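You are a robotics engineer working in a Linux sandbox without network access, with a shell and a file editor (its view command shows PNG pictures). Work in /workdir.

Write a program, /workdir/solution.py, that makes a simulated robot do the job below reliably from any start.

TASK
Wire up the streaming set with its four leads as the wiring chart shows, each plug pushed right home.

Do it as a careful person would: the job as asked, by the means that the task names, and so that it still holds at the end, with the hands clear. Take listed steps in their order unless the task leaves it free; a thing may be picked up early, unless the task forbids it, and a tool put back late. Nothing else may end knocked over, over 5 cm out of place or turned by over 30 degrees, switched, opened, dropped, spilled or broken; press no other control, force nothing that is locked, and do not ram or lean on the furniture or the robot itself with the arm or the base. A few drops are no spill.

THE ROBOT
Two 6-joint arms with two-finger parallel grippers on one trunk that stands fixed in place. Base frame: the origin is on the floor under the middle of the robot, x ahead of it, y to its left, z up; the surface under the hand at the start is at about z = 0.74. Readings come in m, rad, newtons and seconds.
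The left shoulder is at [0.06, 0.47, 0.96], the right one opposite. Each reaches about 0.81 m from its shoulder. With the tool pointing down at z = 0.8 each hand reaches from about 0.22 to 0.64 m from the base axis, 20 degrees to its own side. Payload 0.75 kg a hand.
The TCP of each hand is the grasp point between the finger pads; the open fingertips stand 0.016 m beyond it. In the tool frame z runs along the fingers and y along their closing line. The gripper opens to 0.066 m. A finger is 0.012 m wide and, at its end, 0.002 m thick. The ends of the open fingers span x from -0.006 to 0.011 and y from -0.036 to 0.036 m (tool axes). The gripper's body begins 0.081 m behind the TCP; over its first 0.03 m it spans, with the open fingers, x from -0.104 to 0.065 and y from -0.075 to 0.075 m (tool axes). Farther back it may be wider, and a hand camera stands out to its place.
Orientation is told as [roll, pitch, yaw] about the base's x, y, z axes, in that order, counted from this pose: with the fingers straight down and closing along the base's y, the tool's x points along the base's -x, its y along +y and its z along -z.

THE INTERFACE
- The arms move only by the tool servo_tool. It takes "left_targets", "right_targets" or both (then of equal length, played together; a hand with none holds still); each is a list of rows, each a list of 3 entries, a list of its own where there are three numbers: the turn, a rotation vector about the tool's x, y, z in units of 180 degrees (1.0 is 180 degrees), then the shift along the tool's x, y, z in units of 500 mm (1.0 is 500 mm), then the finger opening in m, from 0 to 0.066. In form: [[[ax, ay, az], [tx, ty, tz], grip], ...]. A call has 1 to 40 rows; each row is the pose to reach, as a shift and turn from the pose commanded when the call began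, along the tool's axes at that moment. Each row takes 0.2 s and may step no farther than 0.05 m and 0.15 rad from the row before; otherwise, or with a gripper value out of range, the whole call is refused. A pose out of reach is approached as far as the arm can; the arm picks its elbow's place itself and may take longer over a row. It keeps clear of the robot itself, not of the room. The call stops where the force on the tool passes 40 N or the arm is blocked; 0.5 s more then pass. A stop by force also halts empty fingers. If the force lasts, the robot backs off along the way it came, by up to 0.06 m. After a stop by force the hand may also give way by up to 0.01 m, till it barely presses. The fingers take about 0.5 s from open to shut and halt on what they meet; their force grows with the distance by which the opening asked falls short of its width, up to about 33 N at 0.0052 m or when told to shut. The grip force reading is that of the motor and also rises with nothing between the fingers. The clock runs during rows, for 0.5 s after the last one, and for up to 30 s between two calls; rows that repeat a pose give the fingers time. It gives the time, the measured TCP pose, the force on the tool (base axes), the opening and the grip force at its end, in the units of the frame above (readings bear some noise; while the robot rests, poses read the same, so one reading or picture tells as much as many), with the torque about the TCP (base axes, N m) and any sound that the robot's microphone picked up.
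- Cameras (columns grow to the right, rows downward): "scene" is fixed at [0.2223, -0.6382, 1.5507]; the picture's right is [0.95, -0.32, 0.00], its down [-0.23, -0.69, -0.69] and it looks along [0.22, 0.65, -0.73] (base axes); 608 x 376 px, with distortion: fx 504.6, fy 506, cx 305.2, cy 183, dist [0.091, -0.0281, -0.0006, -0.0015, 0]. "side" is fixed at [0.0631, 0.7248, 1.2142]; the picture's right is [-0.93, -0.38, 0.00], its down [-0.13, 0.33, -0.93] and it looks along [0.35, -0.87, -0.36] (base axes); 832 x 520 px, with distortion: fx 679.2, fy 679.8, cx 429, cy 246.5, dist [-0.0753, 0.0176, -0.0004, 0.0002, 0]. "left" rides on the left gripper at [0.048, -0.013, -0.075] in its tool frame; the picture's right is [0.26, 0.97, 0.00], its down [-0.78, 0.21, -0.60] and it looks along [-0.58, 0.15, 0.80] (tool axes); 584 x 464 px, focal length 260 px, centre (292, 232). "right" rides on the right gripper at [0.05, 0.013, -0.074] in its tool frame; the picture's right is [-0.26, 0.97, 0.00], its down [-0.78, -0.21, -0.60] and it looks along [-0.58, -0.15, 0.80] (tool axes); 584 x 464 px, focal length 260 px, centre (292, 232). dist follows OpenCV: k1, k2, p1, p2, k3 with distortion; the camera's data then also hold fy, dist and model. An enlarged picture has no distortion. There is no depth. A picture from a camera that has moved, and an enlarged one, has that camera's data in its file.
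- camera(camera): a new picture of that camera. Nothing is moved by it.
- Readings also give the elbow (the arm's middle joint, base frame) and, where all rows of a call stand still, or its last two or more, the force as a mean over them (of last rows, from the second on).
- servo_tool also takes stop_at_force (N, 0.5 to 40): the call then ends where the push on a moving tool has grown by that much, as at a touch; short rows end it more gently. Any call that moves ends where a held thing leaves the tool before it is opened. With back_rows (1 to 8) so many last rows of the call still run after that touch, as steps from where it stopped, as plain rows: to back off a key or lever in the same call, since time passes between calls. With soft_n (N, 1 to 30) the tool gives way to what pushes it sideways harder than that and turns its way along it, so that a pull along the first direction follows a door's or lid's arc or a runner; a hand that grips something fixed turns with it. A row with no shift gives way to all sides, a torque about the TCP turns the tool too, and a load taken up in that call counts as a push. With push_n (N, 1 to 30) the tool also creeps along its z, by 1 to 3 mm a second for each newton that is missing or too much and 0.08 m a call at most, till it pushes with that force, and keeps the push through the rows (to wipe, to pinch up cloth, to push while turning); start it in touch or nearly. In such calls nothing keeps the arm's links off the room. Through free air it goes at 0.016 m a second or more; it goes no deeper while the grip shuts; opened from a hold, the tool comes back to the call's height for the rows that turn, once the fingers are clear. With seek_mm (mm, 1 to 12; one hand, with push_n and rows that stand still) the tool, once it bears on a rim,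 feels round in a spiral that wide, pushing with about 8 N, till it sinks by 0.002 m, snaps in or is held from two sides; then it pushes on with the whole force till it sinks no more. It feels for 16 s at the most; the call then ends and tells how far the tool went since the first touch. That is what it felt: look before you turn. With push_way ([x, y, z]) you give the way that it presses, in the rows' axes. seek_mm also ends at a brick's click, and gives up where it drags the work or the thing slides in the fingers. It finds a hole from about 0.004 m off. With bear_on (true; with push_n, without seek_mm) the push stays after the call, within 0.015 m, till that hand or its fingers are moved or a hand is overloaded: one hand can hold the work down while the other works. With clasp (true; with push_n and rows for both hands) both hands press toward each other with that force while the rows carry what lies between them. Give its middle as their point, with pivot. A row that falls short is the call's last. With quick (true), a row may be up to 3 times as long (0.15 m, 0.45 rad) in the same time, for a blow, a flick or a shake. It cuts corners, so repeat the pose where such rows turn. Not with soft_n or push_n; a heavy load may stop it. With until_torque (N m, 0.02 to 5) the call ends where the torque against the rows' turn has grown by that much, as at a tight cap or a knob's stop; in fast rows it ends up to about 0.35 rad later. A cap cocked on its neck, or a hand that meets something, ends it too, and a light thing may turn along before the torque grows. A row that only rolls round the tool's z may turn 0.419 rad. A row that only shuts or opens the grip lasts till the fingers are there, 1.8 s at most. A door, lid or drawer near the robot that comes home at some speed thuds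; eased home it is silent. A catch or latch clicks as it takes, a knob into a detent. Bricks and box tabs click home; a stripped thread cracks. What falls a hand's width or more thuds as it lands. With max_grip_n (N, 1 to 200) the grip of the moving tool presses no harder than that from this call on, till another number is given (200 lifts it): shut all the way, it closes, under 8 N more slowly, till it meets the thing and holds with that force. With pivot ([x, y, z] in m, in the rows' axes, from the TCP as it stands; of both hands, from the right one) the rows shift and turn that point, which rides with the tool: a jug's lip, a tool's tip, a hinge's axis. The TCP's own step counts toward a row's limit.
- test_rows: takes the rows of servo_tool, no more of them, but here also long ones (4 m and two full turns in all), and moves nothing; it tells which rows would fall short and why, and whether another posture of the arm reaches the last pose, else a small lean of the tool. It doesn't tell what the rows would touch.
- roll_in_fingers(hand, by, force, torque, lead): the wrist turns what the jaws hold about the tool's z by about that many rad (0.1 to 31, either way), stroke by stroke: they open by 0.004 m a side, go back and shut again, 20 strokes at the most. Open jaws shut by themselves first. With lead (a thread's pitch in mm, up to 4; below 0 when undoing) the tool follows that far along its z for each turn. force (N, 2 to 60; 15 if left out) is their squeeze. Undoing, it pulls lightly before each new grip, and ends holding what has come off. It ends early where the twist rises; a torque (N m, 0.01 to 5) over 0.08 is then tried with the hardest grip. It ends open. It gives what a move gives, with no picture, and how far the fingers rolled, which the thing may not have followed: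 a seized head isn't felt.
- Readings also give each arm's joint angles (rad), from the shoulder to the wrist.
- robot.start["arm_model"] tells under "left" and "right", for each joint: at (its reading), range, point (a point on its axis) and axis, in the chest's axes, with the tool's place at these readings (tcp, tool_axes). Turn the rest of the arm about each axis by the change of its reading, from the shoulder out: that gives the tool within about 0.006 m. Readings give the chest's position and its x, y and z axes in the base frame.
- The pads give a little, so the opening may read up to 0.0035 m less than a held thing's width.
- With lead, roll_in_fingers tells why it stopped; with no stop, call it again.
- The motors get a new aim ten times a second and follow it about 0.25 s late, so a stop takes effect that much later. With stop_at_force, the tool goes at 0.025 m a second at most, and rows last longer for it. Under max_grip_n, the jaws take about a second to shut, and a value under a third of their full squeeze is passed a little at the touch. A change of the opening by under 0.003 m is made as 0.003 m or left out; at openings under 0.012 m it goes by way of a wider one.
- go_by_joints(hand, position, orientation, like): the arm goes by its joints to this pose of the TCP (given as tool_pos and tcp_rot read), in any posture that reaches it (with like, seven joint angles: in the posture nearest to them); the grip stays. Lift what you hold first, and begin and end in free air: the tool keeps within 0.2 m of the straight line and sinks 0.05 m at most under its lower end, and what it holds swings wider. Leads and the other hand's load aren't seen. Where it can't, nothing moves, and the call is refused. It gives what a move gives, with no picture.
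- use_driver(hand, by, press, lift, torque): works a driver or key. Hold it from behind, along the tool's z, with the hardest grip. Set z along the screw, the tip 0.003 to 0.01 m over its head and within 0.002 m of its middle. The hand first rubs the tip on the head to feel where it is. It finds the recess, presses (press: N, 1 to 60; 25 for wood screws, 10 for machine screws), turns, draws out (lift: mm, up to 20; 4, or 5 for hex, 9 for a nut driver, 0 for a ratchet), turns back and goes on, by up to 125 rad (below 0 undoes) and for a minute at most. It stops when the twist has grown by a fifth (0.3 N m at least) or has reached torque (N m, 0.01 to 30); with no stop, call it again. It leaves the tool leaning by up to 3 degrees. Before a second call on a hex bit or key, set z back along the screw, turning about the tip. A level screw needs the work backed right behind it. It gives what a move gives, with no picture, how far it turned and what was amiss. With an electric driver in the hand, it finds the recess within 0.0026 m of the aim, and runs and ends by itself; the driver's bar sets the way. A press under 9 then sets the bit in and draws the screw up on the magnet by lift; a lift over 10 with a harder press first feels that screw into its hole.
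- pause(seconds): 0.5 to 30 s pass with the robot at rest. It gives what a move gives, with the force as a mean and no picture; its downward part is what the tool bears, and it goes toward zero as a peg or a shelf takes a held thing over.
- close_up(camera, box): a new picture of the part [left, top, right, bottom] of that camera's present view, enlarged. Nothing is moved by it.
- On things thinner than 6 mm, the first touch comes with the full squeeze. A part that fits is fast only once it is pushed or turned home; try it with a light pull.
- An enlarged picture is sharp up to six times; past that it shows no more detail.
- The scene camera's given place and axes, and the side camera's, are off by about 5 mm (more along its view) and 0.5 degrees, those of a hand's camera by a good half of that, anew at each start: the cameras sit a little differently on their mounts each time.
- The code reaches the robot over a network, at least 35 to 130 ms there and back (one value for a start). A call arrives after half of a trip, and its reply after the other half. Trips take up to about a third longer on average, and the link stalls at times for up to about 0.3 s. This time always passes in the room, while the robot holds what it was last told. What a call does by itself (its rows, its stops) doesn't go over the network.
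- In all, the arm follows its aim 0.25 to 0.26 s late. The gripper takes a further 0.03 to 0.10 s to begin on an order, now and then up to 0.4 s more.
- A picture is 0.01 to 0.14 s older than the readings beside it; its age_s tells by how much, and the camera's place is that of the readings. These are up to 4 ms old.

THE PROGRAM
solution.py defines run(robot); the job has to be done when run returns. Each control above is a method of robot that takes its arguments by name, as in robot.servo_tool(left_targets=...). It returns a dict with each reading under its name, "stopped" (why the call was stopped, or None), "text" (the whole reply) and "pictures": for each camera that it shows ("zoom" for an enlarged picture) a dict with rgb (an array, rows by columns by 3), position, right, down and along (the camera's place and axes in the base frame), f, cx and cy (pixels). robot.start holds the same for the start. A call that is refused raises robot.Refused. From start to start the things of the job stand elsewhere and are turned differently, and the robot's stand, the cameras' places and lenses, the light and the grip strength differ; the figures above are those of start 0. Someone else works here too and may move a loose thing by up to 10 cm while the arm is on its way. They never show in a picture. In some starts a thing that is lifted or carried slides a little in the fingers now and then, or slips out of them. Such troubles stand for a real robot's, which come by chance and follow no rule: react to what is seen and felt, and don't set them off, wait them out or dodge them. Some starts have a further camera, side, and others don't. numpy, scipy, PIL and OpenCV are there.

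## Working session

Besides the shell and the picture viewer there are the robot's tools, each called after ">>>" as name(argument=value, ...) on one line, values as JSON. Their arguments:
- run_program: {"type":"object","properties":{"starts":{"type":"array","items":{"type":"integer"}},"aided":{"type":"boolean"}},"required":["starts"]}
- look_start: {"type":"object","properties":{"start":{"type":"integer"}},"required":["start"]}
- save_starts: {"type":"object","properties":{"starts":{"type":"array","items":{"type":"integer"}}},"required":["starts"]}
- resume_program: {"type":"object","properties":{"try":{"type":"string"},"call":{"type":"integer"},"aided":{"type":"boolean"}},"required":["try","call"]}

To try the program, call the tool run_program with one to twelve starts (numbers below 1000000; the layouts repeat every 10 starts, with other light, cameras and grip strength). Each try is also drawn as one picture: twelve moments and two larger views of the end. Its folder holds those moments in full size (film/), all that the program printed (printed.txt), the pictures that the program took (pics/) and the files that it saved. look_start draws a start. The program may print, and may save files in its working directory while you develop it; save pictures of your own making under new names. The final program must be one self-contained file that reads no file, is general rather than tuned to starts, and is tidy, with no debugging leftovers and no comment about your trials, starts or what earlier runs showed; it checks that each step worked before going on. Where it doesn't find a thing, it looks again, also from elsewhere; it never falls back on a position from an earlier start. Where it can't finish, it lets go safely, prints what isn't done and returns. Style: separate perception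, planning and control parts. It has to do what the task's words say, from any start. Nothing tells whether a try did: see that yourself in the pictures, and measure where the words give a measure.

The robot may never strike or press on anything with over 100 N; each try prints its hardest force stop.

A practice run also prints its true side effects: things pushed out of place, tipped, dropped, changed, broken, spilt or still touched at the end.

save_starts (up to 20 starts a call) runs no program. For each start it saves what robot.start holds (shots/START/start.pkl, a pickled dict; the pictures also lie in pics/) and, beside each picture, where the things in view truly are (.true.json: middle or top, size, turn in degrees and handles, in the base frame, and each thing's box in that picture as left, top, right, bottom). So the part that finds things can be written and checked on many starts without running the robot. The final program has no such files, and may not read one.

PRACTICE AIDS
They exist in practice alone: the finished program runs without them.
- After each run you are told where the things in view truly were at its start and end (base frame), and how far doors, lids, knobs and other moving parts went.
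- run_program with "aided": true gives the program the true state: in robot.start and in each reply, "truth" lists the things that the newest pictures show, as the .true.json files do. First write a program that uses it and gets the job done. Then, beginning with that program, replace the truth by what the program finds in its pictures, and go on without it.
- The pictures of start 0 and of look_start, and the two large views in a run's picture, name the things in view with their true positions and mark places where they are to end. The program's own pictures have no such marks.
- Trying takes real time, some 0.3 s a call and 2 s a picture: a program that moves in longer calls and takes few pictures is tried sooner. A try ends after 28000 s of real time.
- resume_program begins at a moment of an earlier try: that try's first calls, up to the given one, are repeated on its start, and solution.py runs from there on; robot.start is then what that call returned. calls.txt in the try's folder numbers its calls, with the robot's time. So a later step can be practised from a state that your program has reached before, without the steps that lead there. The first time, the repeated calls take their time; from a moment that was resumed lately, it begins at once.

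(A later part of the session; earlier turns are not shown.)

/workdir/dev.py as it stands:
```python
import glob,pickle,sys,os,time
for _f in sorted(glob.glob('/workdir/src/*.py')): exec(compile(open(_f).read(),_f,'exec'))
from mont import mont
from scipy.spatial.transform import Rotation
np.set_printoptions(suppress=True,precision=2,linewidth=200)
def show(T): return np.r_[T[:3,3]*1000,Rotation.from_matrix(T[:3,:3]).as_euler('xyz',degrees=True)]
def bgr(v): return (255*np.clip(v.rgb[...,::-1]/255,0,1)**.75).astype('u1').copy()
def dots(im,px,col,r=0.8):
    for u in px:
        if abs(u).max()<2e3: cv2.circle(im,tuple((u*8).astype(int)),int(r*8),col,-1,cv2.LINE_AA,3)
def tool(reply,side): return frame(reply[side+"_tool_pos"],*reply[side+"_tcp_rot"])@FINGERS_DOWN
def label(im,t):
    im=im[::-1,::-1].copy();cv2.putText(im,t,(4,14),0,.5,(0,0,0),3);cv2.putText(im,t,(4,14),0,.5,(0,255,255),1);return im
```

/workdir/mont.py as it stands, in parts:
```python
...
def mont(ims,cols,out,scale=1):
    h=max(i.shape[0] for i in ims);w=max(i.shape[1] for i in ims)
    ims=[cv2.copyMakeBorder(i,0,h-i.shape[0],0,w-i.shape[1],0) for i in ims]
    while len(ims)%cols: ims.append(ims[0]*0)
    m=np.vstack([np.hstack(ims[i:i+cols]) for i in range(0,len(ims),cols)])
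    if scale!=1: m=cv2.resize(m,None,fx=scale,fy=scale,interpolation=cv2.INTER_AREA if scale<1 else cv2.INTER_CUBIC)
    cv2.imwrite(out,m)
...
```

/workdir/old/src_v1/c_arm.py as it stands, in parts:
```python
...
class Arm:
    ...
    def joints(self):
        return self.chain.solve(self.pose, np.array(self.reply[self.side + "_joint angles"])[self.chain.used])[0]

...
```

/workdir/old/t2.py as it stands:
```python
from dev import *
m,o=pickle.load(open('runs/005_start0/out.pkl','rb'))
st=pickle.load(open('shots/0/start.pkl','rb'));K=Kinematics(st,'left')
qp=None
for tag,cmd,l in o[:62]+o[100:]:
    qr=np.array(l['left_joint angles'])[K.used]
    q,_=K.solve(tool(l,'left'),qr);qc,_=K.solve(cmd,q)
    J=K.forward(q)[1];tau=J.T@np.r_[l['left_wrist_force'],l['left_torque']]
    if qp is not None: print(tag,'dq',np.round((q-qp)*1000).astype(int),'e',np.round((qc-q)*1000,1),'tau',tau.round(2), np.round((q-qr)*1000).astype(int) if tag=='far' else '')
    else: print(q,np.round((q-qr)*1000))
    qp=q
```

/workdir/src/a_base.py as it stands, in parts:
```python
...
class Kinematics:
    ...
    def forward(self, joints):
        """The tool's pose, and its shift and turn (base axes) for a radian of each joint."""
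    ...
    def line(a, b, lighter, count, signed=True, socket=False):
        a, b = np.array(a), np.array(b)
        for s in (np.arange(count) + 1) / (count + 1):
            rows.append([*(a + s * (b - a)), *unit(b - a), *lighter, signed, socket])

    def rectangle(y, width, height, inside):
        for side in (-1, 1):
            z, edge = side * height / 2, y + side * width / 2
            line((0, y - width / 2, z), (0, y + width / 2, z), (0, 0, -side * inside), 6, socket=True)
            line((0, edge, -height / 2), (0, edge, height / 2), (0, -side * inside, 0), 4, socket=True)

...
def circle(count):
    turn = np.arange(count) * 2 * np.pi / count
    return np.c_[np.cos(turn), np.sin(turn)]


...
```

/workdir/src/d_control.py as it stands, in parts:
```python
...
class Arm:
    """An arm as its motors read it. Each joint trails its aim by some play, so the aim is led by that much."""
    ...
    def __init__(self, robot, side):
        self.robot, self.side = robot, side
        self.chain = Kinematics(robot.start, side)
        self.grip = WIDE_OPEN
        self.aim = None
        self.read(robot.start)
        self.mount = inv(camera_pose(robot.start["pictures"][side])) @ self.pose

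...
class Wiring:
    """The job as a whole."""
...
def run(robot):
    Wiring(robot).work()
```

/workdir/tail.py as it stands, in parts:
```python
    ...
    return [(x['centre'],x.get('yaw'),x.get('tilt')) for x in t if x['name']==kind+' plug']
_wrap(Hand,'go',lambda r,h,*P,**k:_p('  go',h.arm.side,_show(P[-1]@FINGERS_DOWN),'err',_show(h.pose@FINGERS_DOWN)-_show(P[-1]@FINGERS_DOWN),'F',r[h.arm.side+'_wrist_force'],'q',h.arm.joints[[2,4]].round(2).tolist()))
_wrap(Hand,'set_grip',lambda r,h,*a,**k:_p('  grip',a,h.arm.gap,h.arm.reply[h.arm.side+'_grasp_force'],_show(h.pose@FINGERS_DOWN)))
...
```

```bash
cd /workdir; sed -n 1,200p runs/011_start0/notes.txt | cut -c1-260; ls runs; cat mont.py; cat t2.py | head -40
```

```text
[1 2s]   go right [-180. -330.  190.    0.    0.    0.] err [-1.4 -1.2  0.4  0.7  0.3 -0.4] F [5.0, 2.4, 1.1] q [2.04, 1.28]
[2 4s]   go left [-140.   50.  180.    0.  -27.    0.] err [-1.2 -1.4 -1.9  0.1  0.  -0.4] F [-2.7, 6.9, -0.4] q [1.37, 1.17]
[3 4s]   fingers 0.79 [-1.5  2.5  3.1 -0.1  0.3  0.4]
[3 4s]   locate True ('find', 0.97, 299) [ 6.5 26.3 -0.8  2.6  0.2 -3.1]
[4 7s]   go left [-114.    50.2   80.6    0.   -25.   -16.1] err [ 0.9  0.6 -1.6 -0.   0.   0.6] F [0.0, -1.3, 1.7] q [1.45, 0.82]
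[5 7s]   locate True (0.99, 142) [ 0.6  1.1  0.5 -0.  -0.   0. ]
[5 7s]   plugs [('v', -100, 134, -42, 5, 1.0), ('n', -57, -1, -41, -14, 0.75), ('n', -44, 54, -41, -12, 0.9), ('s', -88, -48, -43, 6, 0.96), ('s', -60, -89, -43, 11, 0.96), ('u', -70, -155, -43, -18, 0.92)]
[6 9s]   go left [-113.3  162.1   82.7    0.1  -20.   -25.2] err [ 2.5 -0.1 -1.4  0.   0.2  0. ] F [4.4, -5.8, -1.4] q [1.85, 0.65]
[7 9s]   locate True (0.99, 92) [-0.1  0.4  0.1  0.   0.1 -0. ]
[7 9s]   plugs [('v', -105, 189, -43, 5, 1.0), ('v', -100, 133, -43, 5, 0.99), ('s', -89, -49, -42, 6, 1.0), ('s', -61, -89, -42, 11, 1.0)]
[8 12s]   go left [-113.3  122.2   83.2    0.1  -27.1   14.8] err [-1.7  1.1  0.3  0.3  0.2 -0.7] F [-2.8, 6.3, 0.5] q [1.59, 0.98]
[9 12s]   locate True (0.98, 162) [ 0.4 -0.5 -0.4 -0.1  0.   0. ]
[9 12s]   plugs [('v', -105, 190, -42, 5, 1.0), ('v', -100, 134, -42, 5, 1.0), ('n', -43, 54, -42, -13, 1.0)]
[10 14s]   go left [-130.    74.1  162.2    0.1   -0.    -0.2] err [-0.9  0.9 -1.6  0.1  0.2  0.3] F [-5.7, 7.3, -2.3] q [1.07, 1.47]
[11 14s]   locate True (0.88, 141) [-1.1 -0.1  0.6  0.1 -0.   0. ]
[11 14s]   plugs [('v', -106, 189, -42, 5, 1.0), ('v', -100, 134, -42, 5, 1.0), ('n', -45, 54, -41, -12, 0.89), ('s', -89, -48, -42, 6, 1.0), ('s', -61, -88, -42, 11, 0.97), ('u', -70, -154, -42, -18, 0.94)]
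[12 17s]   go left [-130.   224.6  162.7    0.1   -0.1   -0.3] err [ 1.5  0.4  0.3 -0.4 -0.2  0.1] F [5.0, -4.6, 0.4] q [1.68, 1.24]
[13 17s]   locate True (0.89, 56) [-0.8  0.1  0.2  0.  -0.1  0. ]
[13 17s]   plugs [('v', -106, 189, -42, 5, 0.93), ('v', -101, 133, -42, 4, 1.0), ('n', -58, -1, -41, -15, 0.9), ('n', -45, 54, -41, -14, 0.88)]
[14 19s]   go left [-172.5  351.8  193.6    0.2   -0.1   -0.2] err [ 0.2  0.4  1.9 -0.7 -0.5  0.3] F [4.1, -3.0, 0.4] q [2.03, 1.26]
[15 22s]   go right [-140.  -50.  180.    0.  -27.    0.] err [-0.9 -1.4 -4.9 -1.1  0.2  0.6] F [-3.0, -5.9, -2.1] q [1.37, 1.18]
[16 22s]   fingers 0.82 [ 6.5  1.9  4.4 -0.2  0.4 -0.1]
[16 22s]   locate True ('find', 0.98, 341) [ 8.5 19.8  0.3 -1.   0.7 -1.8]
[17 25s]   go right [-110.2   -5.5   81.6   -0.   -25.    13.9] err [ 0.6 -2.8 -3.9 -0.7  0.2  0. ] F [0.8, 0.5, 1.7] q [1.46, 0.83]
[18 25s]   locate True (0.99, 175) [-1.6 -0.2 -0.9 -0.1  0.3  0.3]
[18 25s]   plugs [('n', -57, 0, -42, -13, 0.98), ('n', -44, 54, -41, -13, 0.98), ('s', -89, -48, -42, 6, 1.0), ('s', -61, -89, -42, 11, 0.98), ('u', -70, -154, -42, -18, 0.98)]
[19 27s]   go right [-111.5 -114.4   84.3    0.   -19.9   25.2] err [-0.4 -0.2 -3.5  0.4  0.3 -0.6] F [3.9, 5.2, -1.6] q [1.86, 0.63]
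[20 27s]   locate True (1.0, 196) [ 0.5 -0.2 -0.3 -0.1  0.1  0.1]
[20 27s]   plugs [('s', -89, -47, -42, 6, 1.0), ('s', -61, -89, -41, 10, 1.0), ('u', -70, -154, -43, -18, 1.0)]
[21 29s]   go right [-111.4  -74.3   83.1   -0.1  -26.9  -14.6] err [-0.7  0.7 -0.7 -0.2 -0.2  0.6] F [-1.9, -6.3, 0.1] q [1.59, 0.97]
[22 29s]   locate True (1.0, 163) [ 0.4  0.9  0.1  0.1 -0.  -0.1]
[22 29s]   plugs [('s', -61, -89, -42, 11, 1.0), ('u', -98, -203, -43, -19, 0.98), ('u', -70, -155, -43, -18, 1.0)]
[23 32s]   go right [-130.   -28.2  163.5   -0.     0.1    0.5] err [ 0.2 -0.7  0.4  0.3  0.2  0.1] F [-5.5, -6.6, -1.4] q [1.09, 1.44]
[24 32s]   locate True (1.0, 188) [-0.6 -0.2  0.3  0.   0.  -0.1]
[24 32s]   plugs [('v', -105, 190, -42, 5, 1.0), ('v', -101, 134, -42, 6, 1.0), ('n', -58, 0, -41, -13, 0.94), ('s', -89, -48, -42, 6, 0.97), ('s', -61, -89, -42, 10, 1.0), ('u', -98, -203, -42, -20, 1.0)]
[25 34s]   go right [-130.  -177.8  163.7   -0.     0.1    0.4] err [ 0.5 -0.4  1.2  0.3  0.1  0.3] F [4.7, 4.6, -0.3] q [1.69, 1.22]
[26 34s]   locate True (1.0, 136) [-0.2 -0.2 -0.  -0.1  0.  -0. ]
[26 34s]   plugs [('n', -58, 0, -41, -14, 0.95), ('n', -44, 54, -41, -14, 0.95), ('s', -89, -48, -42, 6, 1.0), ('u', -98, -202, -42, -20, 1.0), ('u', -70, -154, -42, -19, 1.0)]
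[26 34s] JOB ('capture SOUND', 'right', 27, array([-74.8, -46.1, -41.7,   0.1,  -0.2,   5.9]))
[27 37s]   go right [-115.9  -50.4   20.7    0.1  -27.2    5.9] err [ 1.2 -0.9 -1.9 -0.6 -0.1  0.4] F [0.6, -0.3, 1.6] q [1.68, 0.66]
[28 37s]   locate True (1.0, 112) [0.2 0.4 0.1 0.  0.1 0.1]
[30 39s]   go right [-95.3 -48.4 -14.2   0.  -27.    6.3] err [ 1.9 -1.1 -1.4 -0.5 -0.4  0.3] F [-2.8, -4.7, 2.1] q [1.63, 0.6]
[31 40s]   go right [-95.3 -48.4 -14.2   0.  -27.    6.3] err [-1.6 -0.9 -4.2  0.3  0.5 -0.1] F [3.1, 4.0, -4.2] q [1.63, 0.58]
[32 41s]   go right [-95.3 -48.4 -14.2   0.  -27.    6.3] err [-0.4  0.1 -0.2  0.   0.3  0. ] F [0.1, -0.5, -3.3] q [1.63, 0.59]
[34 42s]   go right [-95.1 -48.2 -29.2  -0.  -27.    6.4] err [ 1.1 -0.1  1.7 -0.2 -0.3  0.5] F [-2.7, -4.6, 2.8] q [1.63, 0.57]
[35 43s]   go right [-95.1 -48.2 -29.2  -0.  -27.    6.4] err [ 1.   1.2  0.4  0.2 -0.2 -0.3] F [-1.2, -3.3, 2.5] q [1.62, 0.57]
[36 44s]   go right [-95.1 -48.2 -29.2  -0.  -27.    6.4] err [-0.9 -1.1 -0.8 -0.   0.1  0. ] F [3.5, 5.8, -2.7] q [1.63, 0.57]
[37 45s]   grip (0.0,) 0.0083 32.8 [-96.1 -49.3 -29.9  -0.  -26.9   6.5]
[38 47s]   go right [-96.1 -49.3   0.1  -0.  -26.9   6.5] err [-0.9 -1.8 -2.8 -0.5  0.4 -0.1] F [2.3, 3.8, -4.9] q [1.63, 0.62]
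[39 47s]   held 0.96 [-1.6  0.3  1.1 -0.9  1.4  0.2] in set [-76.3 -48.3 -13.7  -1.3   1.7   6.3] [([0.407, -0.074, 0.773], -84.0, 90), ([0.436, -0.112, 0.745], -79.0, 90)]
[40 49s]   go right [-60.  -38.3  15.2   1.  -28.2  -0.7] err [ 1.1 -3.4 -0.3 -0.1 -0.  -0.3] F [0.4, -1.1, 2.3] q [1.47, 0.73]
[41 49s]   locate True (0.97, 31) [ 0.2 -0.3 -0.2 -0.   0.   0. ]
[42 49s]   locate False (0.57, 4) [0. 0. 0. 0. 0. 0.]
[42 49s]   held 0.99 [-0.3  0.   0.2 -0.4  0.4 -0.2] in set [-37.9 -41.6   4.9  -0.5   0.3  -0.5] [([0.445, -0.066, 0.791], -90.0, 92), ([0.436, -0.113, 0.745], -78.0, 90)]
[43 50s]   go right [-44.7 -38.5   9.9   1.4 -28.6  -0.7] err [ 0.5 -0.1 -0.4  0.4  0.2 -0.6] F [-3.8, -3.3, 1.5] q [1.42, 0.71]
[44 50s]   locate False (0.91, 10) [0. 0. 0. 0. 0. 0.]
[44 50s]   held 0.99 [-0.1 -0.   0.1 -0.2  0.1 -0.1] in set [-23.5 -37.9  -0.4   0.1   0.3  -0.5] [([0.46, -0.062, 0.786], -90.0, 92), ([0.436, -0.113, 0.745], -78.0, 90)]
[45 52s]   go right [-37.7 -38.5   9.8   1.7 -28.6  -0.8] err [ 0.5  0.  -0.   0.2  0.  -0.2] F [-5.0, -6.3, 1.7] q [1.4, 0.71]
[46 53s]   go right [-37.7 -38.5   9.8   1.7 -28.6  -0.8] err [ 0.8  1.   0.6 -0.1 -0.1  0.3] F [0.6, 0.2, 0.5] q [1.4, 0.71]
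[47 54s]   go right [-37.7 -38.5   9.8   1.7 -28.6  -0.8] err [-1.8  0.2 -2.6  0.1  0.3  0.1] F [4.7, 6.2, -3.1] q [1.41, 0.71]
[48 54s]   locate False (0.88, 7) [0. 0. 0. 0. 0. 0.]
[48 54s]   held 1.0 [ 0.3 -0.  -0.2 -0.  -0.3 -0. ] in set [-18.5 -37.7  -2.7   0.    0.    0.1] [([0.464, -0.062, 0.783], -90.0, 92), ([0.438, -0.113, 0.745], -79.0, 90)]
[49 70s]    >> ['the right tool went since the first touch: [0.0235, 0.0002, 0.0018]', 'stopped in row 5 (right hand): it sank and bears again, or is held from two sides; the commanded pose is now the measured one']
[49 70s]   push (25,) {'seek_mm': 2} [  8.4 -31.6   3.4  -0.5   6.4   3.2] F [-1.6, -1.5, -0.3]
[51 71s]   grip (0.04,) 0.0396 0.0 [-11.7 -32.2  15.9   1.1 -21.9   2.8]
[52 73s]   go right [-130.   -27.1  164.1   -0.     0.1    0.4] err [-1.6  0.4 -1.4 -0.4 -0.2  0.6] F [0.9, 0.5, -3.3] q [1.08, 1.45]
[53 73s]   locate True (1.0, 185) [-0.3 -0.2  0.1 -0.  -0.  -0.1]
[53 73s]   plugs [('v', -105, 190, -42, 5, 0.98), ('v', -101, 134, -42, 5, 1.0), ('n', -58, 0, -41, -12, 0.81), ('s', -48, -95, -42, -6, 1.0), ('s', -25, -34, -42, -6, 1.0), ('u', -98, -203, -42, -19, 0.97)]
[54 75s]   go right [-130.  -177.3  164.3   -0.     0.1    0.4] err [-1.7 -0.6  0.9  0.7 -0.2 -0.2] F [4.4, 4.4, 0.9] q [1.7, 1.21]
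[55 75s]   locate True (1.0, 136) [-0.   0.1  0.1  0.  -0.   0. ]
[55 75s]   plugs [('n', -58, 0, -41, -14, 0.95), ('n', -44, 54, -41, -13, 0.95), ('u', -98, -202, -42, -20, 1.0), ('u', -70, -154, -42, -18, 1.0)]
[55 75s] JOB ('capture USB', 'right', 27, array([ -55.9, -158.5,  -42.2,    0.1,    0.2,  -18.3]))
[56 78s]   go right [ -96.  -145.2   20.4    0.1  -26.8  -18.4] err [-3.4 -0.7  1.  -0.1  0.   0.6] F [0.4, 1.4, 1.6] q [1.86, 0.73]
[57 78s]   locate True (1.0, 120) [ 0.1  0.2  0.1 -0.1  0.1  0.1]
[59 80s]   go right [ -76.6 -151.9  -14.5    0.   -27.   -18.3] err [-2.9 -2.6 -3.1 -0.2  0.4 -0.2] F [-2.9, -3.9, 1.9] q [1.83, 0.65]
[60 81s]   go right [ -76.6 -151.9  -14.5    0.   -27.   -18.3] err [ 0.7 -0.2 -0.2  0.2 -0.1 -0.1] F [-1.1, 0.3, -2.8] q [1.82, 0.65]
[62 83s]   go right [ -76.1 -152.3  -29.5   -0.   -27.   -18.2] err [ 0.3 -0.3  0.3  0.  -0.3  0. ] F [-2.3, -2.2, 2.6] q [1.82, 0.63]
[63 84s]   grip (0.0,) 0.0148 32.9 [ -75.7 -152.7  -29.6    0.   -27.3  -18.1]
[64 85s]   go right [ -75.7 -152.7    0.4    0.   -27.3  -18.1] err [-1.6 -1.5 -1.9 -0.6  0.4 -0. ] F [2.6, 3.2, -3.3] q [1.82, 0.69]
[65 85s]   held 0.98 [-0.8  0.   0.5 -0.1  0.2 -0. ] in set [ -57.2 -160.6  -13.7   -0.7    0.6  -18.6] [([0.423, -0.179, 0.773], -109.0, 90), ([0.396, -0.226, 0.745], -110.0, 90)]
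[66 88s]   go right [-55.  -76.1  16.9   0.2 -27.5   0. ] err [-2.7  1.1  1.2 -0.2 -0.2  0.8] F [0.7, 1.0, 1.7] q [1.6, 0.66]
[67 88s]   locate True (0.91, 50) [ 0.1 -0.1 -0.2  0.   0.  -0.1]
[68 88s]   locate True (0.82, 28) [ 1.4 -0.2 -1.1 -0.1 -0.4  0. ]
[68 88s]   held 0.98 [-0.1 -0.1  0.  -0.1  0.1 -0.2] in set [-34.9 -75.    5.   -0.3  -0.5   0.4] [([0.443, -0.099, 0.793], -90.0, 90), ([0.4, -0.228, 0.745], -122.0, 90)]
[69 90s]   go right [-40.  -76.1  11.8   0.3 -27.6   0.2] err [-1.6 -1.3 -2.6 -0.2  0.4  0.3] F [-3.8, -4.9, 1.4] q [1.55, 0.66]
[70 90s]   go right [-40.  -76.1  11.8   0.3 -27.6   0.2] err [ 1.1  0.4  1.3 -0.1 -0.   0.1] F [-0.4, 0.0, -2.7] q [1.54, 0.67]
[71 92s]   go right [-40.  -76.1  11.8   0.3 -27.6   0.2] err [-1.   1.8  0.   0.2 -0.3 -0.3] F [3.7, 4.0, -2.5] q [1.55, 0.66]
[72 92s]   locate True (0.86, 24) [ 0.4 -0.1 -0.5 -0.  -0.2  0. ]
[72 92s]   held 0.98 [ 0.2 -0.  -0.1 -0.1 -0.1  0. ] in set [-19.1 -74.2  -0.1  -0.   -0.6  -0.2] [([0.458, -0.098, 0.788], -90.0, 90), ([0.4, -0.228, 0.745], -122.0, 90)]
[73 93s]   go right [-33.1 -76.1  12.    0.3 -27.5   0.1] err [-0.8  0.2 -2.4 -0.3  0.3  0.6] F [-3.7, -4.0, 1.3] q [1.52, 0.67]
[74 95s]   go right [-33.1 -76.1  12.    0.3 -27.5   0.1] err [-0.7 -0.3 -2.1 -0.3  0.4  0.1] F [-1.4, -0.1, -2.8] q [1.52, 0.67]
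[75 96s]   go right [-33.1 -76.1  12.    0.3 -27.5   0.1] err [-0.7  0.1 -1.5  0.   0.1  0.1] F [4.6, 5.6, -2.7] q [1.53, 0.66]
[76 96s]   locate False (0.62, 16) [0. 0. 0. 0. 0. 0.]
[76 96s]   held 1.0 [-0.   0.  -0.   0.1  0.1  0.1] in set [-12.3 -75.5  -1.6   0.    0.2   0.1] [([0.465, -0.099, 0.787], -90.0, 89), ([0.4, -0.228, 0.745], -122.0, 90)]
[77 114s]    >> ['the right tool went since the first touch: [0.0003, -0.001, -0.0002]']
[77 114s]   push (25,) {'seek_mm': 2} [ -6.7 -74.2   3.3  -0.4   1.7   2.6] F [-13.8, -0.1, -2.5]
[78 114s]   held 0.99 [-0.1 -0.1 -0.1 -0.4 -0.2 -0.5] in set [ -6.5 -74.2   3.1  -0.8   1.5   2.1] [([0.47, -0.098, 0.792], -88.0, 88), ([0.4, -0.228, 0.745], -123.0, 90)]
[79 131s]    >> ['the right tool went since the first touch: [0.0006, 0.001, -0.0029]']
[79 131s]   push (25,) {'seek_mm': 2} [ -6.2 -73.3   0.5  -0.9   1.3   2.4] F [-10.1, 3.9, 0.9]
[80 131s]   held 0.99 [-0.3  0.  -0.  -0.   0.2  0.1] in set [ -6.2 -73.2   0.2  -0.9   1.5   2.5] [([0.471, -0.097, 0.79], -87.0, 88), ([0.4, -0.228, 0.745], -125.0, 90)]
[81 147s]    >> ['the right tool went since the first touch: [0.0004, 0.0013, -0.0016]']
[81 147s]   push (25,) {'seek_mm': 2} [ -5.9 -72.7  -1.4  -2.7   1.7   2.2] F [-11.9, 3.0, 2.1]
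[82 147s]   held 0.95 [-0.6  0.2 -0.7  0.6  2.6  0.7] in set [ -6.3 -72.2  -2.2  -2.1   4.3   2.7] [([0.471, -0.096, 0.788], -87.0, 85), ([0.4, -0.228, 0.745], -125.0, 90)]
[83 148s]   grip (0.03,) 0.0299 0.6 [ -9.3 -87.1  12.3  -1.6 -26.4   2. ]
[84 150s]   go right [-19.3 -87.1  37.3  -1.6 -26.4   2. ] err [ 9.4 -7.4 -1.7 -1.5 -0.2 -0.5] F [4.7, 6.5, -3.4] q [1.46, 0.77]
[86 151s]   grip (0.04,) 0.0394 0.0 [-10.1 -90.2  39.6  -2.5 -27.4   2. ]
[87 153s]   go right [-130.   -27.   163.4   -0.1    0.2    0.2] err [ 1.8 -2.3  3.3 -0.2 -0.5 -0.1] F [-5.2, -7.1, -1.4] q [1.06, 1.47]
[88 153s]   locate True (1.0, 173) [-0.9  0.   0.5  0.1  0.2 -0.1]
[88 153s]   plugs [('v', -105, 189, -42, 5, 1.0), ('v', -100, 133, -42, 5, 1.0), ('n', -58, -1, -41, -14, 0.81), ('s', -48, -94, -42, -6, 1.0), ('s', -25, -34, -42, -7, 1.0), ('u', -94, -204, -42, -35, 1.0), ('u', -23, -75, -42, -7, 1.0)]
[89 155s]   go right [-130.  -177.   163.8   -0.1    0.2    0.2] err [ 0.9 -3.1  2.2  0.4  0.1 -0.5] F [4.5, 4.4, 0.4] q [1.69, 1.23]
[90 155s]   locate True (1.0, 136) [ 0.1 -0.   0.2 -0.   0.1 -0. ]
[90 155s]   plugs [('n', -58, 0, -41, -14, 0.93), ('n', -45, 54, -41, -15, 0.98), ('u', -94, -204, -42, -35, 1.0)]
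[90 155s] JOB ('computer NET', 'right', 27, array([-44.1,  -3.8, -41. ,   0.1,   0.1, -13.6]))
[91 159s]   go right [-84.1   5.9  21.7   0.1 -26.9 -13.7] err [-0.5 -2.1 -1.3 -0.8 -0.   0.5] F [-0.6, -2.6, 1.0] q [1.15, 1.05]
[92 159s]   locate True (1.0, 122) [-0.1  0.4  0.9 -0.   0.1  0.1]
[94 161s]   go right [-63.6   0.8 -12.7  -0.  -27.  -13.7] err [ 5.3  0.3  2.   0.9 -0.4 -0.7] F [-2.8, -2.0, 1.5] q [1.1, 0.98]
[95 162s]   go right [-63.6   0.8 -12.7  -0.  -27.  -13.7] err [ 1.7 -1.1  0.5  0.1  0.2 -0.6] F [0.4, -0.2, 1.7] q [1.11, 0.99]
[96 163s]   go right [-63.6   0.8 -12.7  -0.  -27.  -13.7] err [-1.   0.2 -0.1 -0.1  0.2 -0.2] F [0.5, 0.2, 0.8] q [1.11, 0.99]
[98 164s]   go right [-63.7   0.6 -27.7  -0.  -27.  -13.8] err [-1.  -0.3 -2.2 -0.1  0.   0.5] F [0.4, 0.3, 1.7] q [1.11, 0.96]
[99 165s]   go right [-63.7   0.6 -27.7  -0.  -27.  -13.8] err [-0.4 -2.1 -2.7 -0.4  0.   0.1] F [-2.5, -4.7, 1.7] q [1.11, 0.97]
[100 166s]   go right [-63.7   0.6 -27.7  -0.  -27.  -13.8] err [ 0.2  0.3  0.3  0.   0.2 -0.2] F [-0.2, -0.1, -2.0] q [1.1, 0.97]
[101 167s]   grip (0.0,) 0.0139 32.8 [-63.4   1.2 -27.    0.  -27.  -13.9]
[102 168s]   go right [-63.4   1.2   3.    0.  -27.  -13.9] err [-0.8 -1.6 -4.  -0.3  0.1 -0.3] F [2.8, 6.0, -3.4] q [1.11, 1.02]
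[103 168s]   held 0.92 [-1.1  0.3  0.9  0.3 -1.7  0.7] in set [-44.4  -4.8 -13.7  -0.1  -1.5 -13.6] [([0.452, 0.03, 0.746], -104.0, 90), ([0.437, -0.026, 0.773], -103.0, 91)]
[104 171s]    >> ['stopped in row 6 (right hand): the held thing left the tool; the commanded pose is now the measured one']
[104 171s]   go right [ -58.7 -135.9   18.    -0.3  -25.3   -0.7] err [-1.2 49.1 41.2  0.4 -0.7 -5.3] F [-0.8, -2.7, -0.5] q [1.58, 0.81]
[105 171s]   locate True (0.99, 233) [-0.5  0.2 -0.   0.1  0.  -0. ]
[107 172s]   grip (0.04,) 0.0399 0.1 [-60.4 -86.5  59.2   0.2 -25.9  -6.1]
[108 174s]   go right [-130.   -26.9  163.3   -0.1    0.2    0.2] err [-0.9  1.  -1.6 -0.3 -0.   0. ] F [-6.0, -7.4, -1.9] q [1.06, 1.46]
[109 174s]   locate True (1.0, 173) [ 0.1 -0.3  0.2 -0.1 -0.  -0.1]
[109 174s]   plugs [('v', -106, 190, -42, 5, 0.98), ('v', -101, 134, -42, 5, 1.0), ('n', -62, -46, -41, -26, 0.9), ('s', -48, -94, -42, -6, 1.0), ('s', -25, -35, -42, -9, 1.0), ('u', -94, -204, -42, -35, 1.0), ('u', -23, -75, -42, -7, 0.93)]
[110 176s]   go right [-130.  -176.9  163.7   -0.1    0.2    0.2] err [ 0.6  1.  -0.5  0.3  0.2 -0.3] F [4.7, 4.7, -0.2] q [1.68, 1.22]
[111 176s]   locate True (1.0, 136) [ 0.2 -0.1 -0.1 -0.   0.  -0. ]
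[111 176s]   plugs [('n', -44, 54, -41, -14, 0.95), ('u', -94, -204, -42, -35, 1.0)]
[111 176s] JOB ('computer USB', 'right', 27, array([ -81.9, -213. ,  -42.3,    0.1,    0.2,  -35.1]))
[112 180s]   go right [-116.5 -188.7   20.4    0.1  -26.8  -35.2] err [-0.1  1.1  0.   0.   0.1  0.4] F [1.6, 0.9, 3.5] q [1.94, 0.81]
[113 180s]   locate True (1.0, 56) [-0.4  0.1  0.1 -0.1 -0.   0.1]
[115 182s]   go right [ -99.6 -200.8  -14.5    0.   -27.   -35.2] err [ 0.6  1.  -0.1  0.2  0.1  0. ] F [-2.5, -2.5, 2.1] q [1.93, 0.73]
[117 183s]   go right [ -99.7 -201.4  -29.5    0.   -27.   -35. ] err [-1.3 -1.5 -1.1 -0.4  0.   0.4] F [-0.7, -2.3, 3.0] q [1.94, 0.7]
[118 184s]   go right [ -99.7 -201.4  -29.5    0.   -27.   -35. ] err [ 0.7  1.5  1.3  0.4  0.3 -0.3] F [-0.7, -1.6, -3.5] q [1.93, 0.7]
[119 185s]   go right [ -99.7 -201.4  -29.5    0.   -27.   -35. ] err [ 0.5  0.5  0.6  0.4 -0.1 -0.3] F [0.2, 1.0, 1.7] q [1.94, 0.7]
[120 186s]   grip (0.0,) 0.0148 33.1 [ -99.6 -200.8  -29.     0.1  -27.3  -34.9]
[121 187s]   go right [ -99.6 -200.8    1.     0.1  -27.3  -34.9] err [ 0.2 -1.5 -0.5 -0.2 -0.3 -0.2] F [2.4, 2.4, -4.5] q [1.94, 0.76]
[122 187s]   held 0.98 [-1.8 -0.   0.2 -0.6  0.2 -0.1] in set [ -82.4 -214.1  -12.4   -0.8    0.1  -35.3] [([0.471, -0.099, 0.745], -97.0, 90), ([0.4, -0.229, 0.774], -125.0, 90)]
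[123 190s]   go right [ -54.8 -176.2   17.7    0.8  -27.5   -0.2] err [-1.3 -1.6 -0.6 -0.3  0.1  0.3] F [0.5, 0.8, 2.2] q [1.95, 0.45]
[124 190s]   locate True (0.93, 39) [-0.2  0.3  0.2  0.1  0.1  0. ]
[125 190s]   locate True (0.86, 25) [ 2.1 -0.3 -1.5 -0.  -0.5 -0. ]
[125 190s]   held 0.98 [-0.  -0.   0.1  0.1 -0.2 -0.2] in set [ -33.  -177.5    3.2   -0.1   -0.4   -0. ] [([0.471, -0.1, 0.745], -90.0, 90), ([0.444, -0.201, 0.791], -90.0, 90)]
[126 192s]   go right [ -39.8 -176.2   12.7    0.7  -27.3    0.1] err [-0.9 -0.6 -1.7 -0.1  0.2 -0.2] F [-3.6, -3.4, 1.4] q [1.9, 0.45]
[127 193s]   go right [ -39.8 -176.2   12.7    0.7  -27.3    0.1] err [ 1.3  0.5  0.1  0.1 -0.  -0.1] F [2.7, 2.1, -2.9] q [1.89, 0.45]
[128 194s]   go right [ -39.8 -176.2   12.7    0.7  -27.3    0.1] err [-0.3 -1.  -0.1 -0.1 -0.1  0.3] F [4.7, 3.3, -2.2] q [1.9, 0.45]
[129 194s]   locate True (0.86, 25) [-0.2 -0.1 -0.2  0.  -0.1 -0.1]
[129 194s]   held 0.99 [ 0.1 -0.  -0.1 -0.2  0.  -0.1] in set [ -19.3 -176.5   -0.3   -0.3   -0.1    0.1] [([0.471, -0.1, 0.745], -90.0, 90), ([0.458, -0.2, 0.788], -90.0, 90)]
[130 196s]   go right [ -32.8 -176.2   12.7    0.9  -27.3    0. ] err [-0.3  0.4 -0.7  0.2  0.1  0.1] F [-4.2, -2.7, 1.4] q [1.88, 0.45]
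[131 197s]   go right [ -32.8 -176.2   12.7    0.9  -27.3    0. ] err [ 0.5 -0.2  0.4 -0.1  0.1 -0.1] F [0.0, 1.2, -3.5] q [1.87, 0.46]
[132 198s]   go right [ -32.8 -176.2   12.7    0.9  -27.3    0. ] err [ 0.1  0.4  0.1  0.2 -0.  -0.1] F [4.5, 2.7, -2.3] q [1.88, 0.45]
[133 198s]   locate False (0.82, 14) [0. 0. 0. 0. 0. 0.]
[133 198s]   held 1.0 [ 0.3 -0.  -0.2  0.1 -0.2  0.1] in set [ -11.2 -175.4   -0.2    0.2   -0.3    0.1] [([0.471, -0.1, 0.745], -90.0, 90), ([0.465, -0.199, 0.788], -90.0, 90)]
[134 216s]    >> ['the right tool went since the first touch: [0.0005, -0.0009, 0.0]']
[134 216s]   push (25,) {'seek_mm': 2} [  -6.3 -171.6    2.8   -0.8    1.6    2.2] F [-15.2, -3.2, 0.0]
[135 216s]   held 0.99 [-0.3 -0.1  0.  -0.2  0.2 -0.5] in set [  -6.4 -171.5    2.7   -1.1    1.7    1.6] [([0.471, -0.1, 0.745], -90.0, 90), ([0.47, -0.195, 0.792], -88.0, 88)]
[136 232s]    >> ['the right tool went since the first touch: [0.0003, 0.0014, -0.0021]']
[136 232s]   push (25,) {'seek_mm': 2} [  -6.2 -169.7    0.7    0.2    1.6    2.3] F [-11.5, 2.1, 0.6]
[137 232s]   held 0.99 [-0.  -0.  -0.1  0.1 -0.1 -0. ] in set [  -6.1 -169.5    0.5    0.4    1.5    2.2] [([0.471, -0.1, 0.745], -90.0, 90), ([0.471, -0.193, 0.79], -88.0, 88)]
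[138 249s]    >> ['the right tool went since the first touch: [0.0005, -0.0004, -0.0003]']
[138 249s]   push (25,) {'seek_mm': 2} [  -6.  -170.5   -0.1    0.1    2.4    1.5] F [-16.7, -2.2, 4.3]
[139 249s]   held 0.99 [-0.2  0.1 -0.5  0.5  1.3  0.5] in set [  -6.  -170.    -0.6    0.6    3.6    1.9] [([0.471, -0.1, 0.745], -90.0, 90), ([0.471, -0.194, 0.79], -88.0, 86)]
[140 250s]   grip (0.03,) 0.0298 0.0 [ -10.  -181.8   17.4    2.2  -26.4    0.1]
[141 252s]   go right [ -20.  -181.8   42.4    2.2  -26.4    0.1] err [ 9.  -2.6  1.9 -0.8 -0.8 -0.2] F [4.8, 3.7, -2.9] q [1.81, 0.51]
[143 253s]   grip (0.04,) 0.0398 0.0 [ -12.5 -185.2   44.     1.   -26.8    0.2]
[144 256s]   go right [-130.   -27.1  163.1   -0.1    0.4    0.2] err [-2.3  0.7 -1.2 -0.4 -0.4  0.6] F [-5.6, -8.0, -1.8] q [1.06, 1.47]
[145 256s]   locate True (1.0, 177) [-0.5  0.3  0.5  0.1  0.1  0. ]
[145 256s]   plugs [('v', -105, 190, -42, 5, 1.0), ('v', -100, 134, -42, 5, 1.0), ('n', -62, -45, -41, -25, 0.87), ('s', -48, -94, -42, -6, 0.96), ('s', -25, -35, -42, -8, 1.0), ('u', -23, -77, -42, 0, 1.0)]
[146 258s]   go right [-130.  -177.   163.4   -0.1    0.4    0.2] err [-1.5  0.6  0.1  0.5  0.2 -0.2] F [4.6, 3.8, 0.4] q [1.68, 1.23]
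[147 258s]   locate True (1.0, 126) [-0.2 -0.1  0.1 -0.1  0.1 -0.1]
[147 258s]   plugs [('n', -44, 54, -41, -14, 0.98), ('u', -22, -171, -42, -5, 1.0)]
[147 258s] JOB ('computer LINE', 'right', 27, array([-34. , -95.9, -41.8,  -0. ,  -0.1,  -6.2]))
[148 261s]   go right [-75.1 -91.4  20.7  -0.  -27.1  -6.2] err [-1.8  2.5 -0.6 -0.  -0.2  0.5] F [1.2, 1.5, 2.0] q [1.66, 0.71]
[149 261s]   locate True (1.0, 99) [-0.3  0.1  0.6 -0.1  0.2  0.1]
[151 263s]   go right [-54.6 -93.8 -14.2  -0.  -27.   -6.2] err [ 0.1  1.3 -0.4  0.  -0.1  0.1] F [-3.1, -4.1, 1.6] q [1.61, 0.65]
[153 264s]   go right [-54.  -94.2 -29.2   0.  -27.   -6.1] err [ 0.1  0.2 -0.6  0.  -0.  -0. ] F [0.4, 1.1, 1.9] q [1.61, 0.62]
[154 265s]   grip (0.0,) 0.0083 32.9 [-54.4 -94.2 -30.1   0.1 -26.8  -6.3]
[155 266s]   go right [-54.4 -94.2  -0.1   0.1 -26.8  -6.3] err [-0.8 -1.3 -2.5 -0.2  0.2  0.1] F [3.1, 3.6, -3.6] q [1.62, 0.67]
[156 266s]   held 0.93 [-0.6 -0.  -0.9 -0.6  1.  -0.4] in set [-34.  -97.5 -15.6  -0.9   1.3  -6.6] [([0.471, -0.059, 0.746], -98.0, 95), ([0.448, -0.12, 0.772], -96.0, 90)]
[157 269s]   go right [ -60.2 -214.2   17.3    0.9  -27.8   -0.1] err [ 0.9 -0.2  1.3  0.5 -0.4 -0.5] F [1.4, 0.7, 3.0] q [2.08, 0.37]
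[158 269s]   locate True (0.89, 33) [-0.7  0.3  0.1  0.2  0.2 -0. ]
[159 269s]   locate False (0.82, 14) [0. 0. 0. 0. 0. 0.]
[159 269s]   held 0.99 [-0.   0.   0.1 -0.5  0.  -0.1] in set [ -38.6 -213.5    6.7    0.1   -0.1   -0.3] [([0.47, -0.054, 0.745], -83.0, 91), ([0.443, -0.237, 0.794], -90.0, 91)]
[160 271s]   go right [ -45.2 -214.4   12.2    1.5  -27.9   -0.3] err [-1.2  2.3 -0.2  0.7  0.4 -0.3] F [-4.0, -2.7, 1.6] q [2.03, 0.35]
[161 272s]   go right [ -45.2 -214.4   12.2    1.5  -27.9   -0.3] err [-0.3 -0.5 -0.4 -0.2 -0.2  0.5] F [1.2, 1.3, 1.0] q [2.04, 0.35]
[162 272s]   locate False (0.92, 12) [0. 0. 0. 0. 0. 0.]
[162 272s]   held 1.0 [ 0.1 -0.  -0.  -0.5 -0.2 -0.1] in set [ -24.  -214.2   -0.3   -0.7   -0.4    0.3] [([0.47, -0.054, 0.745], -83.0, 91), ([0.458, -0.238, 0.787], -89.0, 91)]
[163 273s]   go right [ -38.3 -214.5   12.3    2.   -27.6   -0.5] err [-0.2  0.9  0.3  0.3  0.1 -0.4] F [-3.7, -2.7, 0.7] q [2.01, 0.35]
[164 274s]   go right [ -38.3 -214.5   12.3    2.   -27.6   -0.5] err [-1.  -0.9 -0.5 -0.2  0.2  0.5] F [0.9, 1.5, 1.1] q [2.01, 0.35]
[165 275s]   go right [ -38.3 -214.5   12.3    2.   -27.6   -0.5] err [ 0.  -0.  -0.1 -0.2 -0.2  0.2] F [-2.1, -3.0, 1.9] q [2.01, 0.35]
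[166 275s]   locate False (0.77, 10) [0. 0. 0. 0. 0. 0.]
[166 275s]   held 0.99 [ 0.3 -0.  -0.2 -0.  -0.1  0. ] in set [ -16.3 -214.1   -0.    -0.2   -0.3    0.2] [([0.47, -0.054, 0.745], -83.0, 91), ([0.465, -0.238, 0.788], -90.0, 91)]
[167 294s]    >> ['the right tool went since the first touch: [0.0234, 0.0032, -0.0047]', 'stopped in row 5 (right hand): it sank and bears again, or is held from two sides; the commanded pose is now the measured one']
[167 294s]   push (25,) {'seek_mm': 2} [   8.8 -205.   -10.2    0.1    6.6    1.9] F [-1.6, 0.4, 0.4]
[169 295s]   grip (0.04,) 0.0394 0.0 [ -11.7 -202.6    5.1    2.4  -21.2    1.5]
002_start0
003_start0
004_start0
005_start0
006_start0
007_start0
008_start0
009_start20
009_start21
009_start22
010_start0
011_start0
import sys,cv2,numpy as np
def mont(ims,cols,out,scale=1):
    h=max(i.shape[0] for i in ims);w=max(i.shape[1] for i in ims)
    ims=[cv2.copyMakeBorder(i,0,h-i.shape[0],0,w-i.shape[1],0) for i in ims]
    while len(ims)%cols: ims.append(ims[0]*0)
    m=np.vstack([np.hstack(ims[i:i+cols]) for i in range(0,len(ims),cols)])
    if scale!=1: m=cv2.resize(m,None,fx=scale,fy=scale,interpolation=cv2.INTER_AREA if scale<1 else cv2.INTER_CUBIC)
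    cv2.imwrite(out,m)
if __name__=='__main__':
    ims=[]
    for f in sys.argv[3:]:
        im=cv2.imread(f); cv2.putText(im,f.split('/')[-1][:-4],(4,14),0,0.5,(255,0,255),1); ims.append(im)
    mont(ims,int(sys.argv[1]),'v/a.png',float(sys.argv[2]))
from dev import *
np.set_printoptions(precision=3)
st,L=pickle.load(open(f'runs/009_start21/out.pkl','rb'))
for side in('left','right'):
    for k,v in st['arm_model'][side].items(): print(side,k,v)
print([L[i]['reply']['left_joint angles'] for i in(0,5,27)])
for s in range(20):
    st=pickle.load(open(f'shots/{s}/start.pkl','rb'));print(s,st['left_joint angles'],st['right_joint angles'],st['left_tool_pos'],st['right_tool_pos'],st['chest position'])
```

View /workdir/start0/pics/000_scene.png

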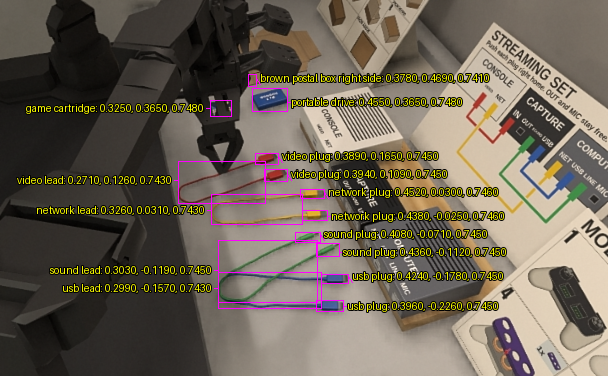

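```bash
cd /workdir; cp -r src old/src_011; cat > replay11.py <<'EOF'
from dev import *
L=pickle.load(open('runs/011_start0/out.pkl','rb'))
def unpack(rep):
    rep=dict(rep);rep['pictures']={k:{**p,'rgb':cv2.imdecode(p['rgb'],1)} for k,p in rep['pictures'].items()};return rep
class R:
    def __init__(s): s.i=0;s.start=unpack(L[0][2])
    def __getattr__(s,n):
        def f(**k):
            s.i+=1;assert L[s.i][0]==n,(s.i,n,L[s.i][0]);return unpack(L[s.i][2])
        return f
r=R();moves=[];snaps={}
op=Arm.play
def play(a,aims,**o):
    q0=a.joints.copy();a0=a.aim.copy();rep=op(a,aims,**o)
    moves.append(dict(i=r.i,side=a.side,q0=q0,a0=a0,aims=np.array(aims),q=a.joints.copy(),o=o,stopped=rep['stopped'],F=np.r_[rep[a.side+'_wrist_force'],rep[a.side+'_torque']],J=a.chain.forward(a.joints)[1],gap=a.gap))
    return rep
Arm.play=play
sh=Wiring.see_held
def see(w,h,kind,held,**k):
    res=sh(w,h,kind,held,**k);c=h.calibration
    snaps[r.i]=dict(side=h.arm.side,kind=kind,held=res,mount=h.mount,arm_mount=h.arm.mount,cast=h.cast,aim=h.arm.aim.copy(),values=c.values,cov=c.cov,sightings=list(c.sightings),remainder=c.remainder,pose=h.pose)
    return res
Wiring.see_held=see
try: run(r)
except Exception as e: print(repr(e))
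pickle.dump((moves,snaps),open('state11.pkl','wb'))
for i,s in snaps.items(): print(i,s['side'],s['kind'],show(s['pose']@s['held']))
EOF
time python3 replay11.py 2>&1 | tail -80; head -50 runs/011_start0/calls.txt | cut -c1-100 | tail -12
```

```text
capture SOUND: the sound plug is not seen in the fingers
capture USB: not in
computer NET: the network plug is not seen in the fingers
computer USB: not in
computer LINE: the sound plug is not seen in the fingers
console NET: plugged in
capture IN: not in
console VIDEO: the video plug is not seen in the fingers
capture IN: the video plug is not seen in the fingers
console VIDEO: the fingers did not close on the video plug
computer NET: not in
capture SOUND: the sound plug is not seen in the fingers
39 right sound [-76.32 -48.34 -13.65  -1.31   1.74   6.28]
42 right sound [-37.87 -41.61   4.9   -0.49   0.32  -0.53]
44 right sound [-23.51 -37.91  -0.36   0.08   0.27  -0.51]
48 right sound [-18.46 -37.67  -2.72   0.01   0.03   0.11]
65 right usb [ -57.2  -160.64  -13.74   -0.7     0.58  -18.59]
68 right usb [-34.89 -75.03   4.98  -0.32  -0.52   0.39]
72 right usb [-19.12 -74.21  -0.13  -0.03  -0.62  -0.19]
76 right usb [-12.28 -75.54  -1.64   0.03   0.19   0.09]
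78 right usb [ -6.48 -74.17   3.14  -0.77   1.51   2.11]
80 right usb [ -6.18 -73.21   0.22  -0.92   1.48   2.52]
82 right usb [ -6.34 -72.17  -2.24  -2.07   4.33   2.73]
103 right network [-44.41  -4.85 -13.69  -0.06  -1.52 -13.56]
122 right usb [ -82.36 -214.08  -12.37   -0.83    0.05  -35.31]
125 right usb [ -33.03 -177.46    3.17   -0.1    -0.36   -0.  ]
129 right usb [ -19.27 -176.49   -0.32   -0.33   -0.13    0.08]
133 right usb [ -11.23 -175.44   -0.18    0.19   -0.29    0.14]
135 right usb [  -6.37 -171.46    2.66   -1.13    1.74    1.63]
137 right usb [  -6.14 -169.54    0.5     0.41    1.54    2.25]
139 right usb [  -6.   -170.     -0.6     0.61    3.6     1.94]
156 right sound [-33.96 -97.52 -15.61  -0.93   1.26  -6.6 ]
159 right sound [ -38.55 -213.45    6.66    0.06   -0.09   -0.26]
162 right sound [ -24.05 -214.2    -0.34   -0.71   -0.38    0.28]
166 right sound [ -16.28 -214.06   -0.04   -0.17   -0.27    0.16]
186 left network [-32.31  52.84 -14.28   0.8    0.08 -13.77]
189 left network [-38.96 110.43   7.67  -0.25   0.15  -0.15]
193 left network [-22.79 107.09  -1.91  -0.16   0.57  -0.15]
197 left network [-16.92 108.99   0.25  -0.03  -0.27   0.26]
199 left network [ -3.87 108.77  -0.32   0.64  -0.78   1.73]
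201 left network [  0.32 108.74   0.21   2.22   0.01   0.06]
214 left video [-86.26 137.5  -14.59   0.35   1.14   4.79]
217 left video [-33.41  41.54   2.84   0.25  -0.6    0.01]
220 left video [-17.99  39.98  -1.31  -0.03  -0.02   0.  ]
224 left video [-12.45  39.67   0.02   0.56   0.31  -0.18]
226 left video [-5.58 31.42  8.53  1.19 -2.68 -2.05]
228 left video [-5.56 29.94  7.87  1.65 -5.68 -3.52]
230 left video [ -5.71  25.01  11.81  -2.9  -15.95  -3.35]
249 left video [-90.28 201.55 -12.45   0.23  -1.16  33.24]
252 left video [-31.7  159.33   3.51   0.23  -0.18  -0.35]
256 left video [-18.05 158.26   0.73   0.35  -0.42  -0.19]
260 left video [-11.18 157.66  -0.49  -0.16   0.19  -0.41]
262 left video [ -6.74 151.3    1.17  -1.67  10.36  -4.4 ]
279 left video [-22.26  27.22 -15.38  -0.32   0.28 -29.8 ]
282 left video [-31.33  42.06   6.49   0.61  -2.46  -0.19]
285 left video [-18.59  39.47  -0.15  -0.07  -0.21   0.19]
289 left video [-9.82 39.84  0.25  0.19 -0.51 -0.37]
326 right network [-49.42 -59.01 -12.78   1.62   1.94 -24.53]
329 right network [ -38.34 -137.65    7.23    0.99   -0.41   -0.68]
332 right network [ -23.6  -135.05   -0.34   -0.37   -0.29   -0.18]
336 right network [ -15.52 -136.3    -0.08    0.03   -0.78    0.34]
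338 right network [ -11.44 -130.39    6.55   -2.29    1.4     1.21]
340 right network [ -11.96 -131.01    6.82   -2.13    2.84    1.47]
342 right network [ -11.68 -131.75    6.06   -3.06    2.41    1.08]
360 right sound [-18.84 -15.38 -19.21  -1.01   1.81  25.8 ]
363 right sound [-38.62 -38.7    6.96  -0.23  -0.04  -0.08]
367 right sound [-23.53 -38.58  -0.14  -0.42  -0.15   0.21]
371 right sound [-16.6  -36.72  -0.35   0.17  -0.38   0.3 ]
373 right sound [-12.24 -26.36  10.32  -0.69  10.46   4.25]
39 46.7 s close_up
40 48.7 s servo_tool
41 48.8 s camera
42 48.9 s close_up
43 50.5 s servo_tool
44 50.6 s close_up
45 52.2 s servo_tool
46 53.2 s servo_tool
47 54.2 s servo_tool
48 54.2 s close_up
49 69.6 s servo_tool
50 69.6 s close_up
real	0m20.305s
user	0m20.205s
sys	0m0.375s
```

```bash
cd /workdir; cat > t3.py <<'EOF'
from dev import *
moves,snaps=pickle.load(open('state11.pkl','rb'))
M=[m for m in moves if not m['stopped'] and not m['o']]
ims=[]
def plot(x,y,t,xl,yl,c=None):
    im=np.full((300,330,3),255,'u1')
    cv2.line(im,(165,0),(165,300),(200,200,200));cv2.line(im,(0,150),(330,150),(200,200,200))
    for i,(a,b) in enumerate(zip(x,y)):
        cv2.circle(im,(int(165+160*a/xl),int(150-145*b/yl)),2,(255,0,0) if c is None or c[i] else (0,0,255),-1)
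    cv2.putText(im,f'{t} x{xl:g} y{yl:g}',(4,14),0,.45,(0,0,0));cv2.rectangle(im,(0,0),(329,299),0);return im
lag=np.array([m['aims'][-1]-m['q'] for m in M]);tau=np.array([m['J'].T@m['F'] for m in M]);side=[m['side']=='left' for m in M]
def lastmove(m):
    A=np.vstack([m['a0'],m['aims']]);d=np.diff(A,axis=0);return d[-2] if len(d)>1 else d[-1]
d=np.array([lastmove(m) for m in M]);dq=np.array([m['q']-m['q0'] for m in M])
for j in range(6):
    k=np.polyfit(lag[:,j],tau[:,j],1);print(j,k,np.std(tau[:,j]-np.polyval(k,lag[:,j])))
    ims.append(plot(lag[:,j]*1e3,tau[:,j],f'j{j} tau/lag',20,3 if j<3 else .5,side))
for j in range(6): ims.append(plot(np.clip(d[:,j]*1e3,-39,39),lag[:,j]*1e3,f'j{j} lag/step',40,20,side))
mont(ims,3,'v/a.png')
EOF
python3 t3.py
```

```text
0 [12.56  0.09] 0.7154254068915904
1 [-49.75   0.15] 1.0296941220426388
2 [-104.39    0.06] 1.1107876794560105
3 [-3.14  0.06] 0.2333749538969589
4 [-18.65   0.07] 0.9972303557221294
5 [-1.9   0.01] 0.04790914959801849
```

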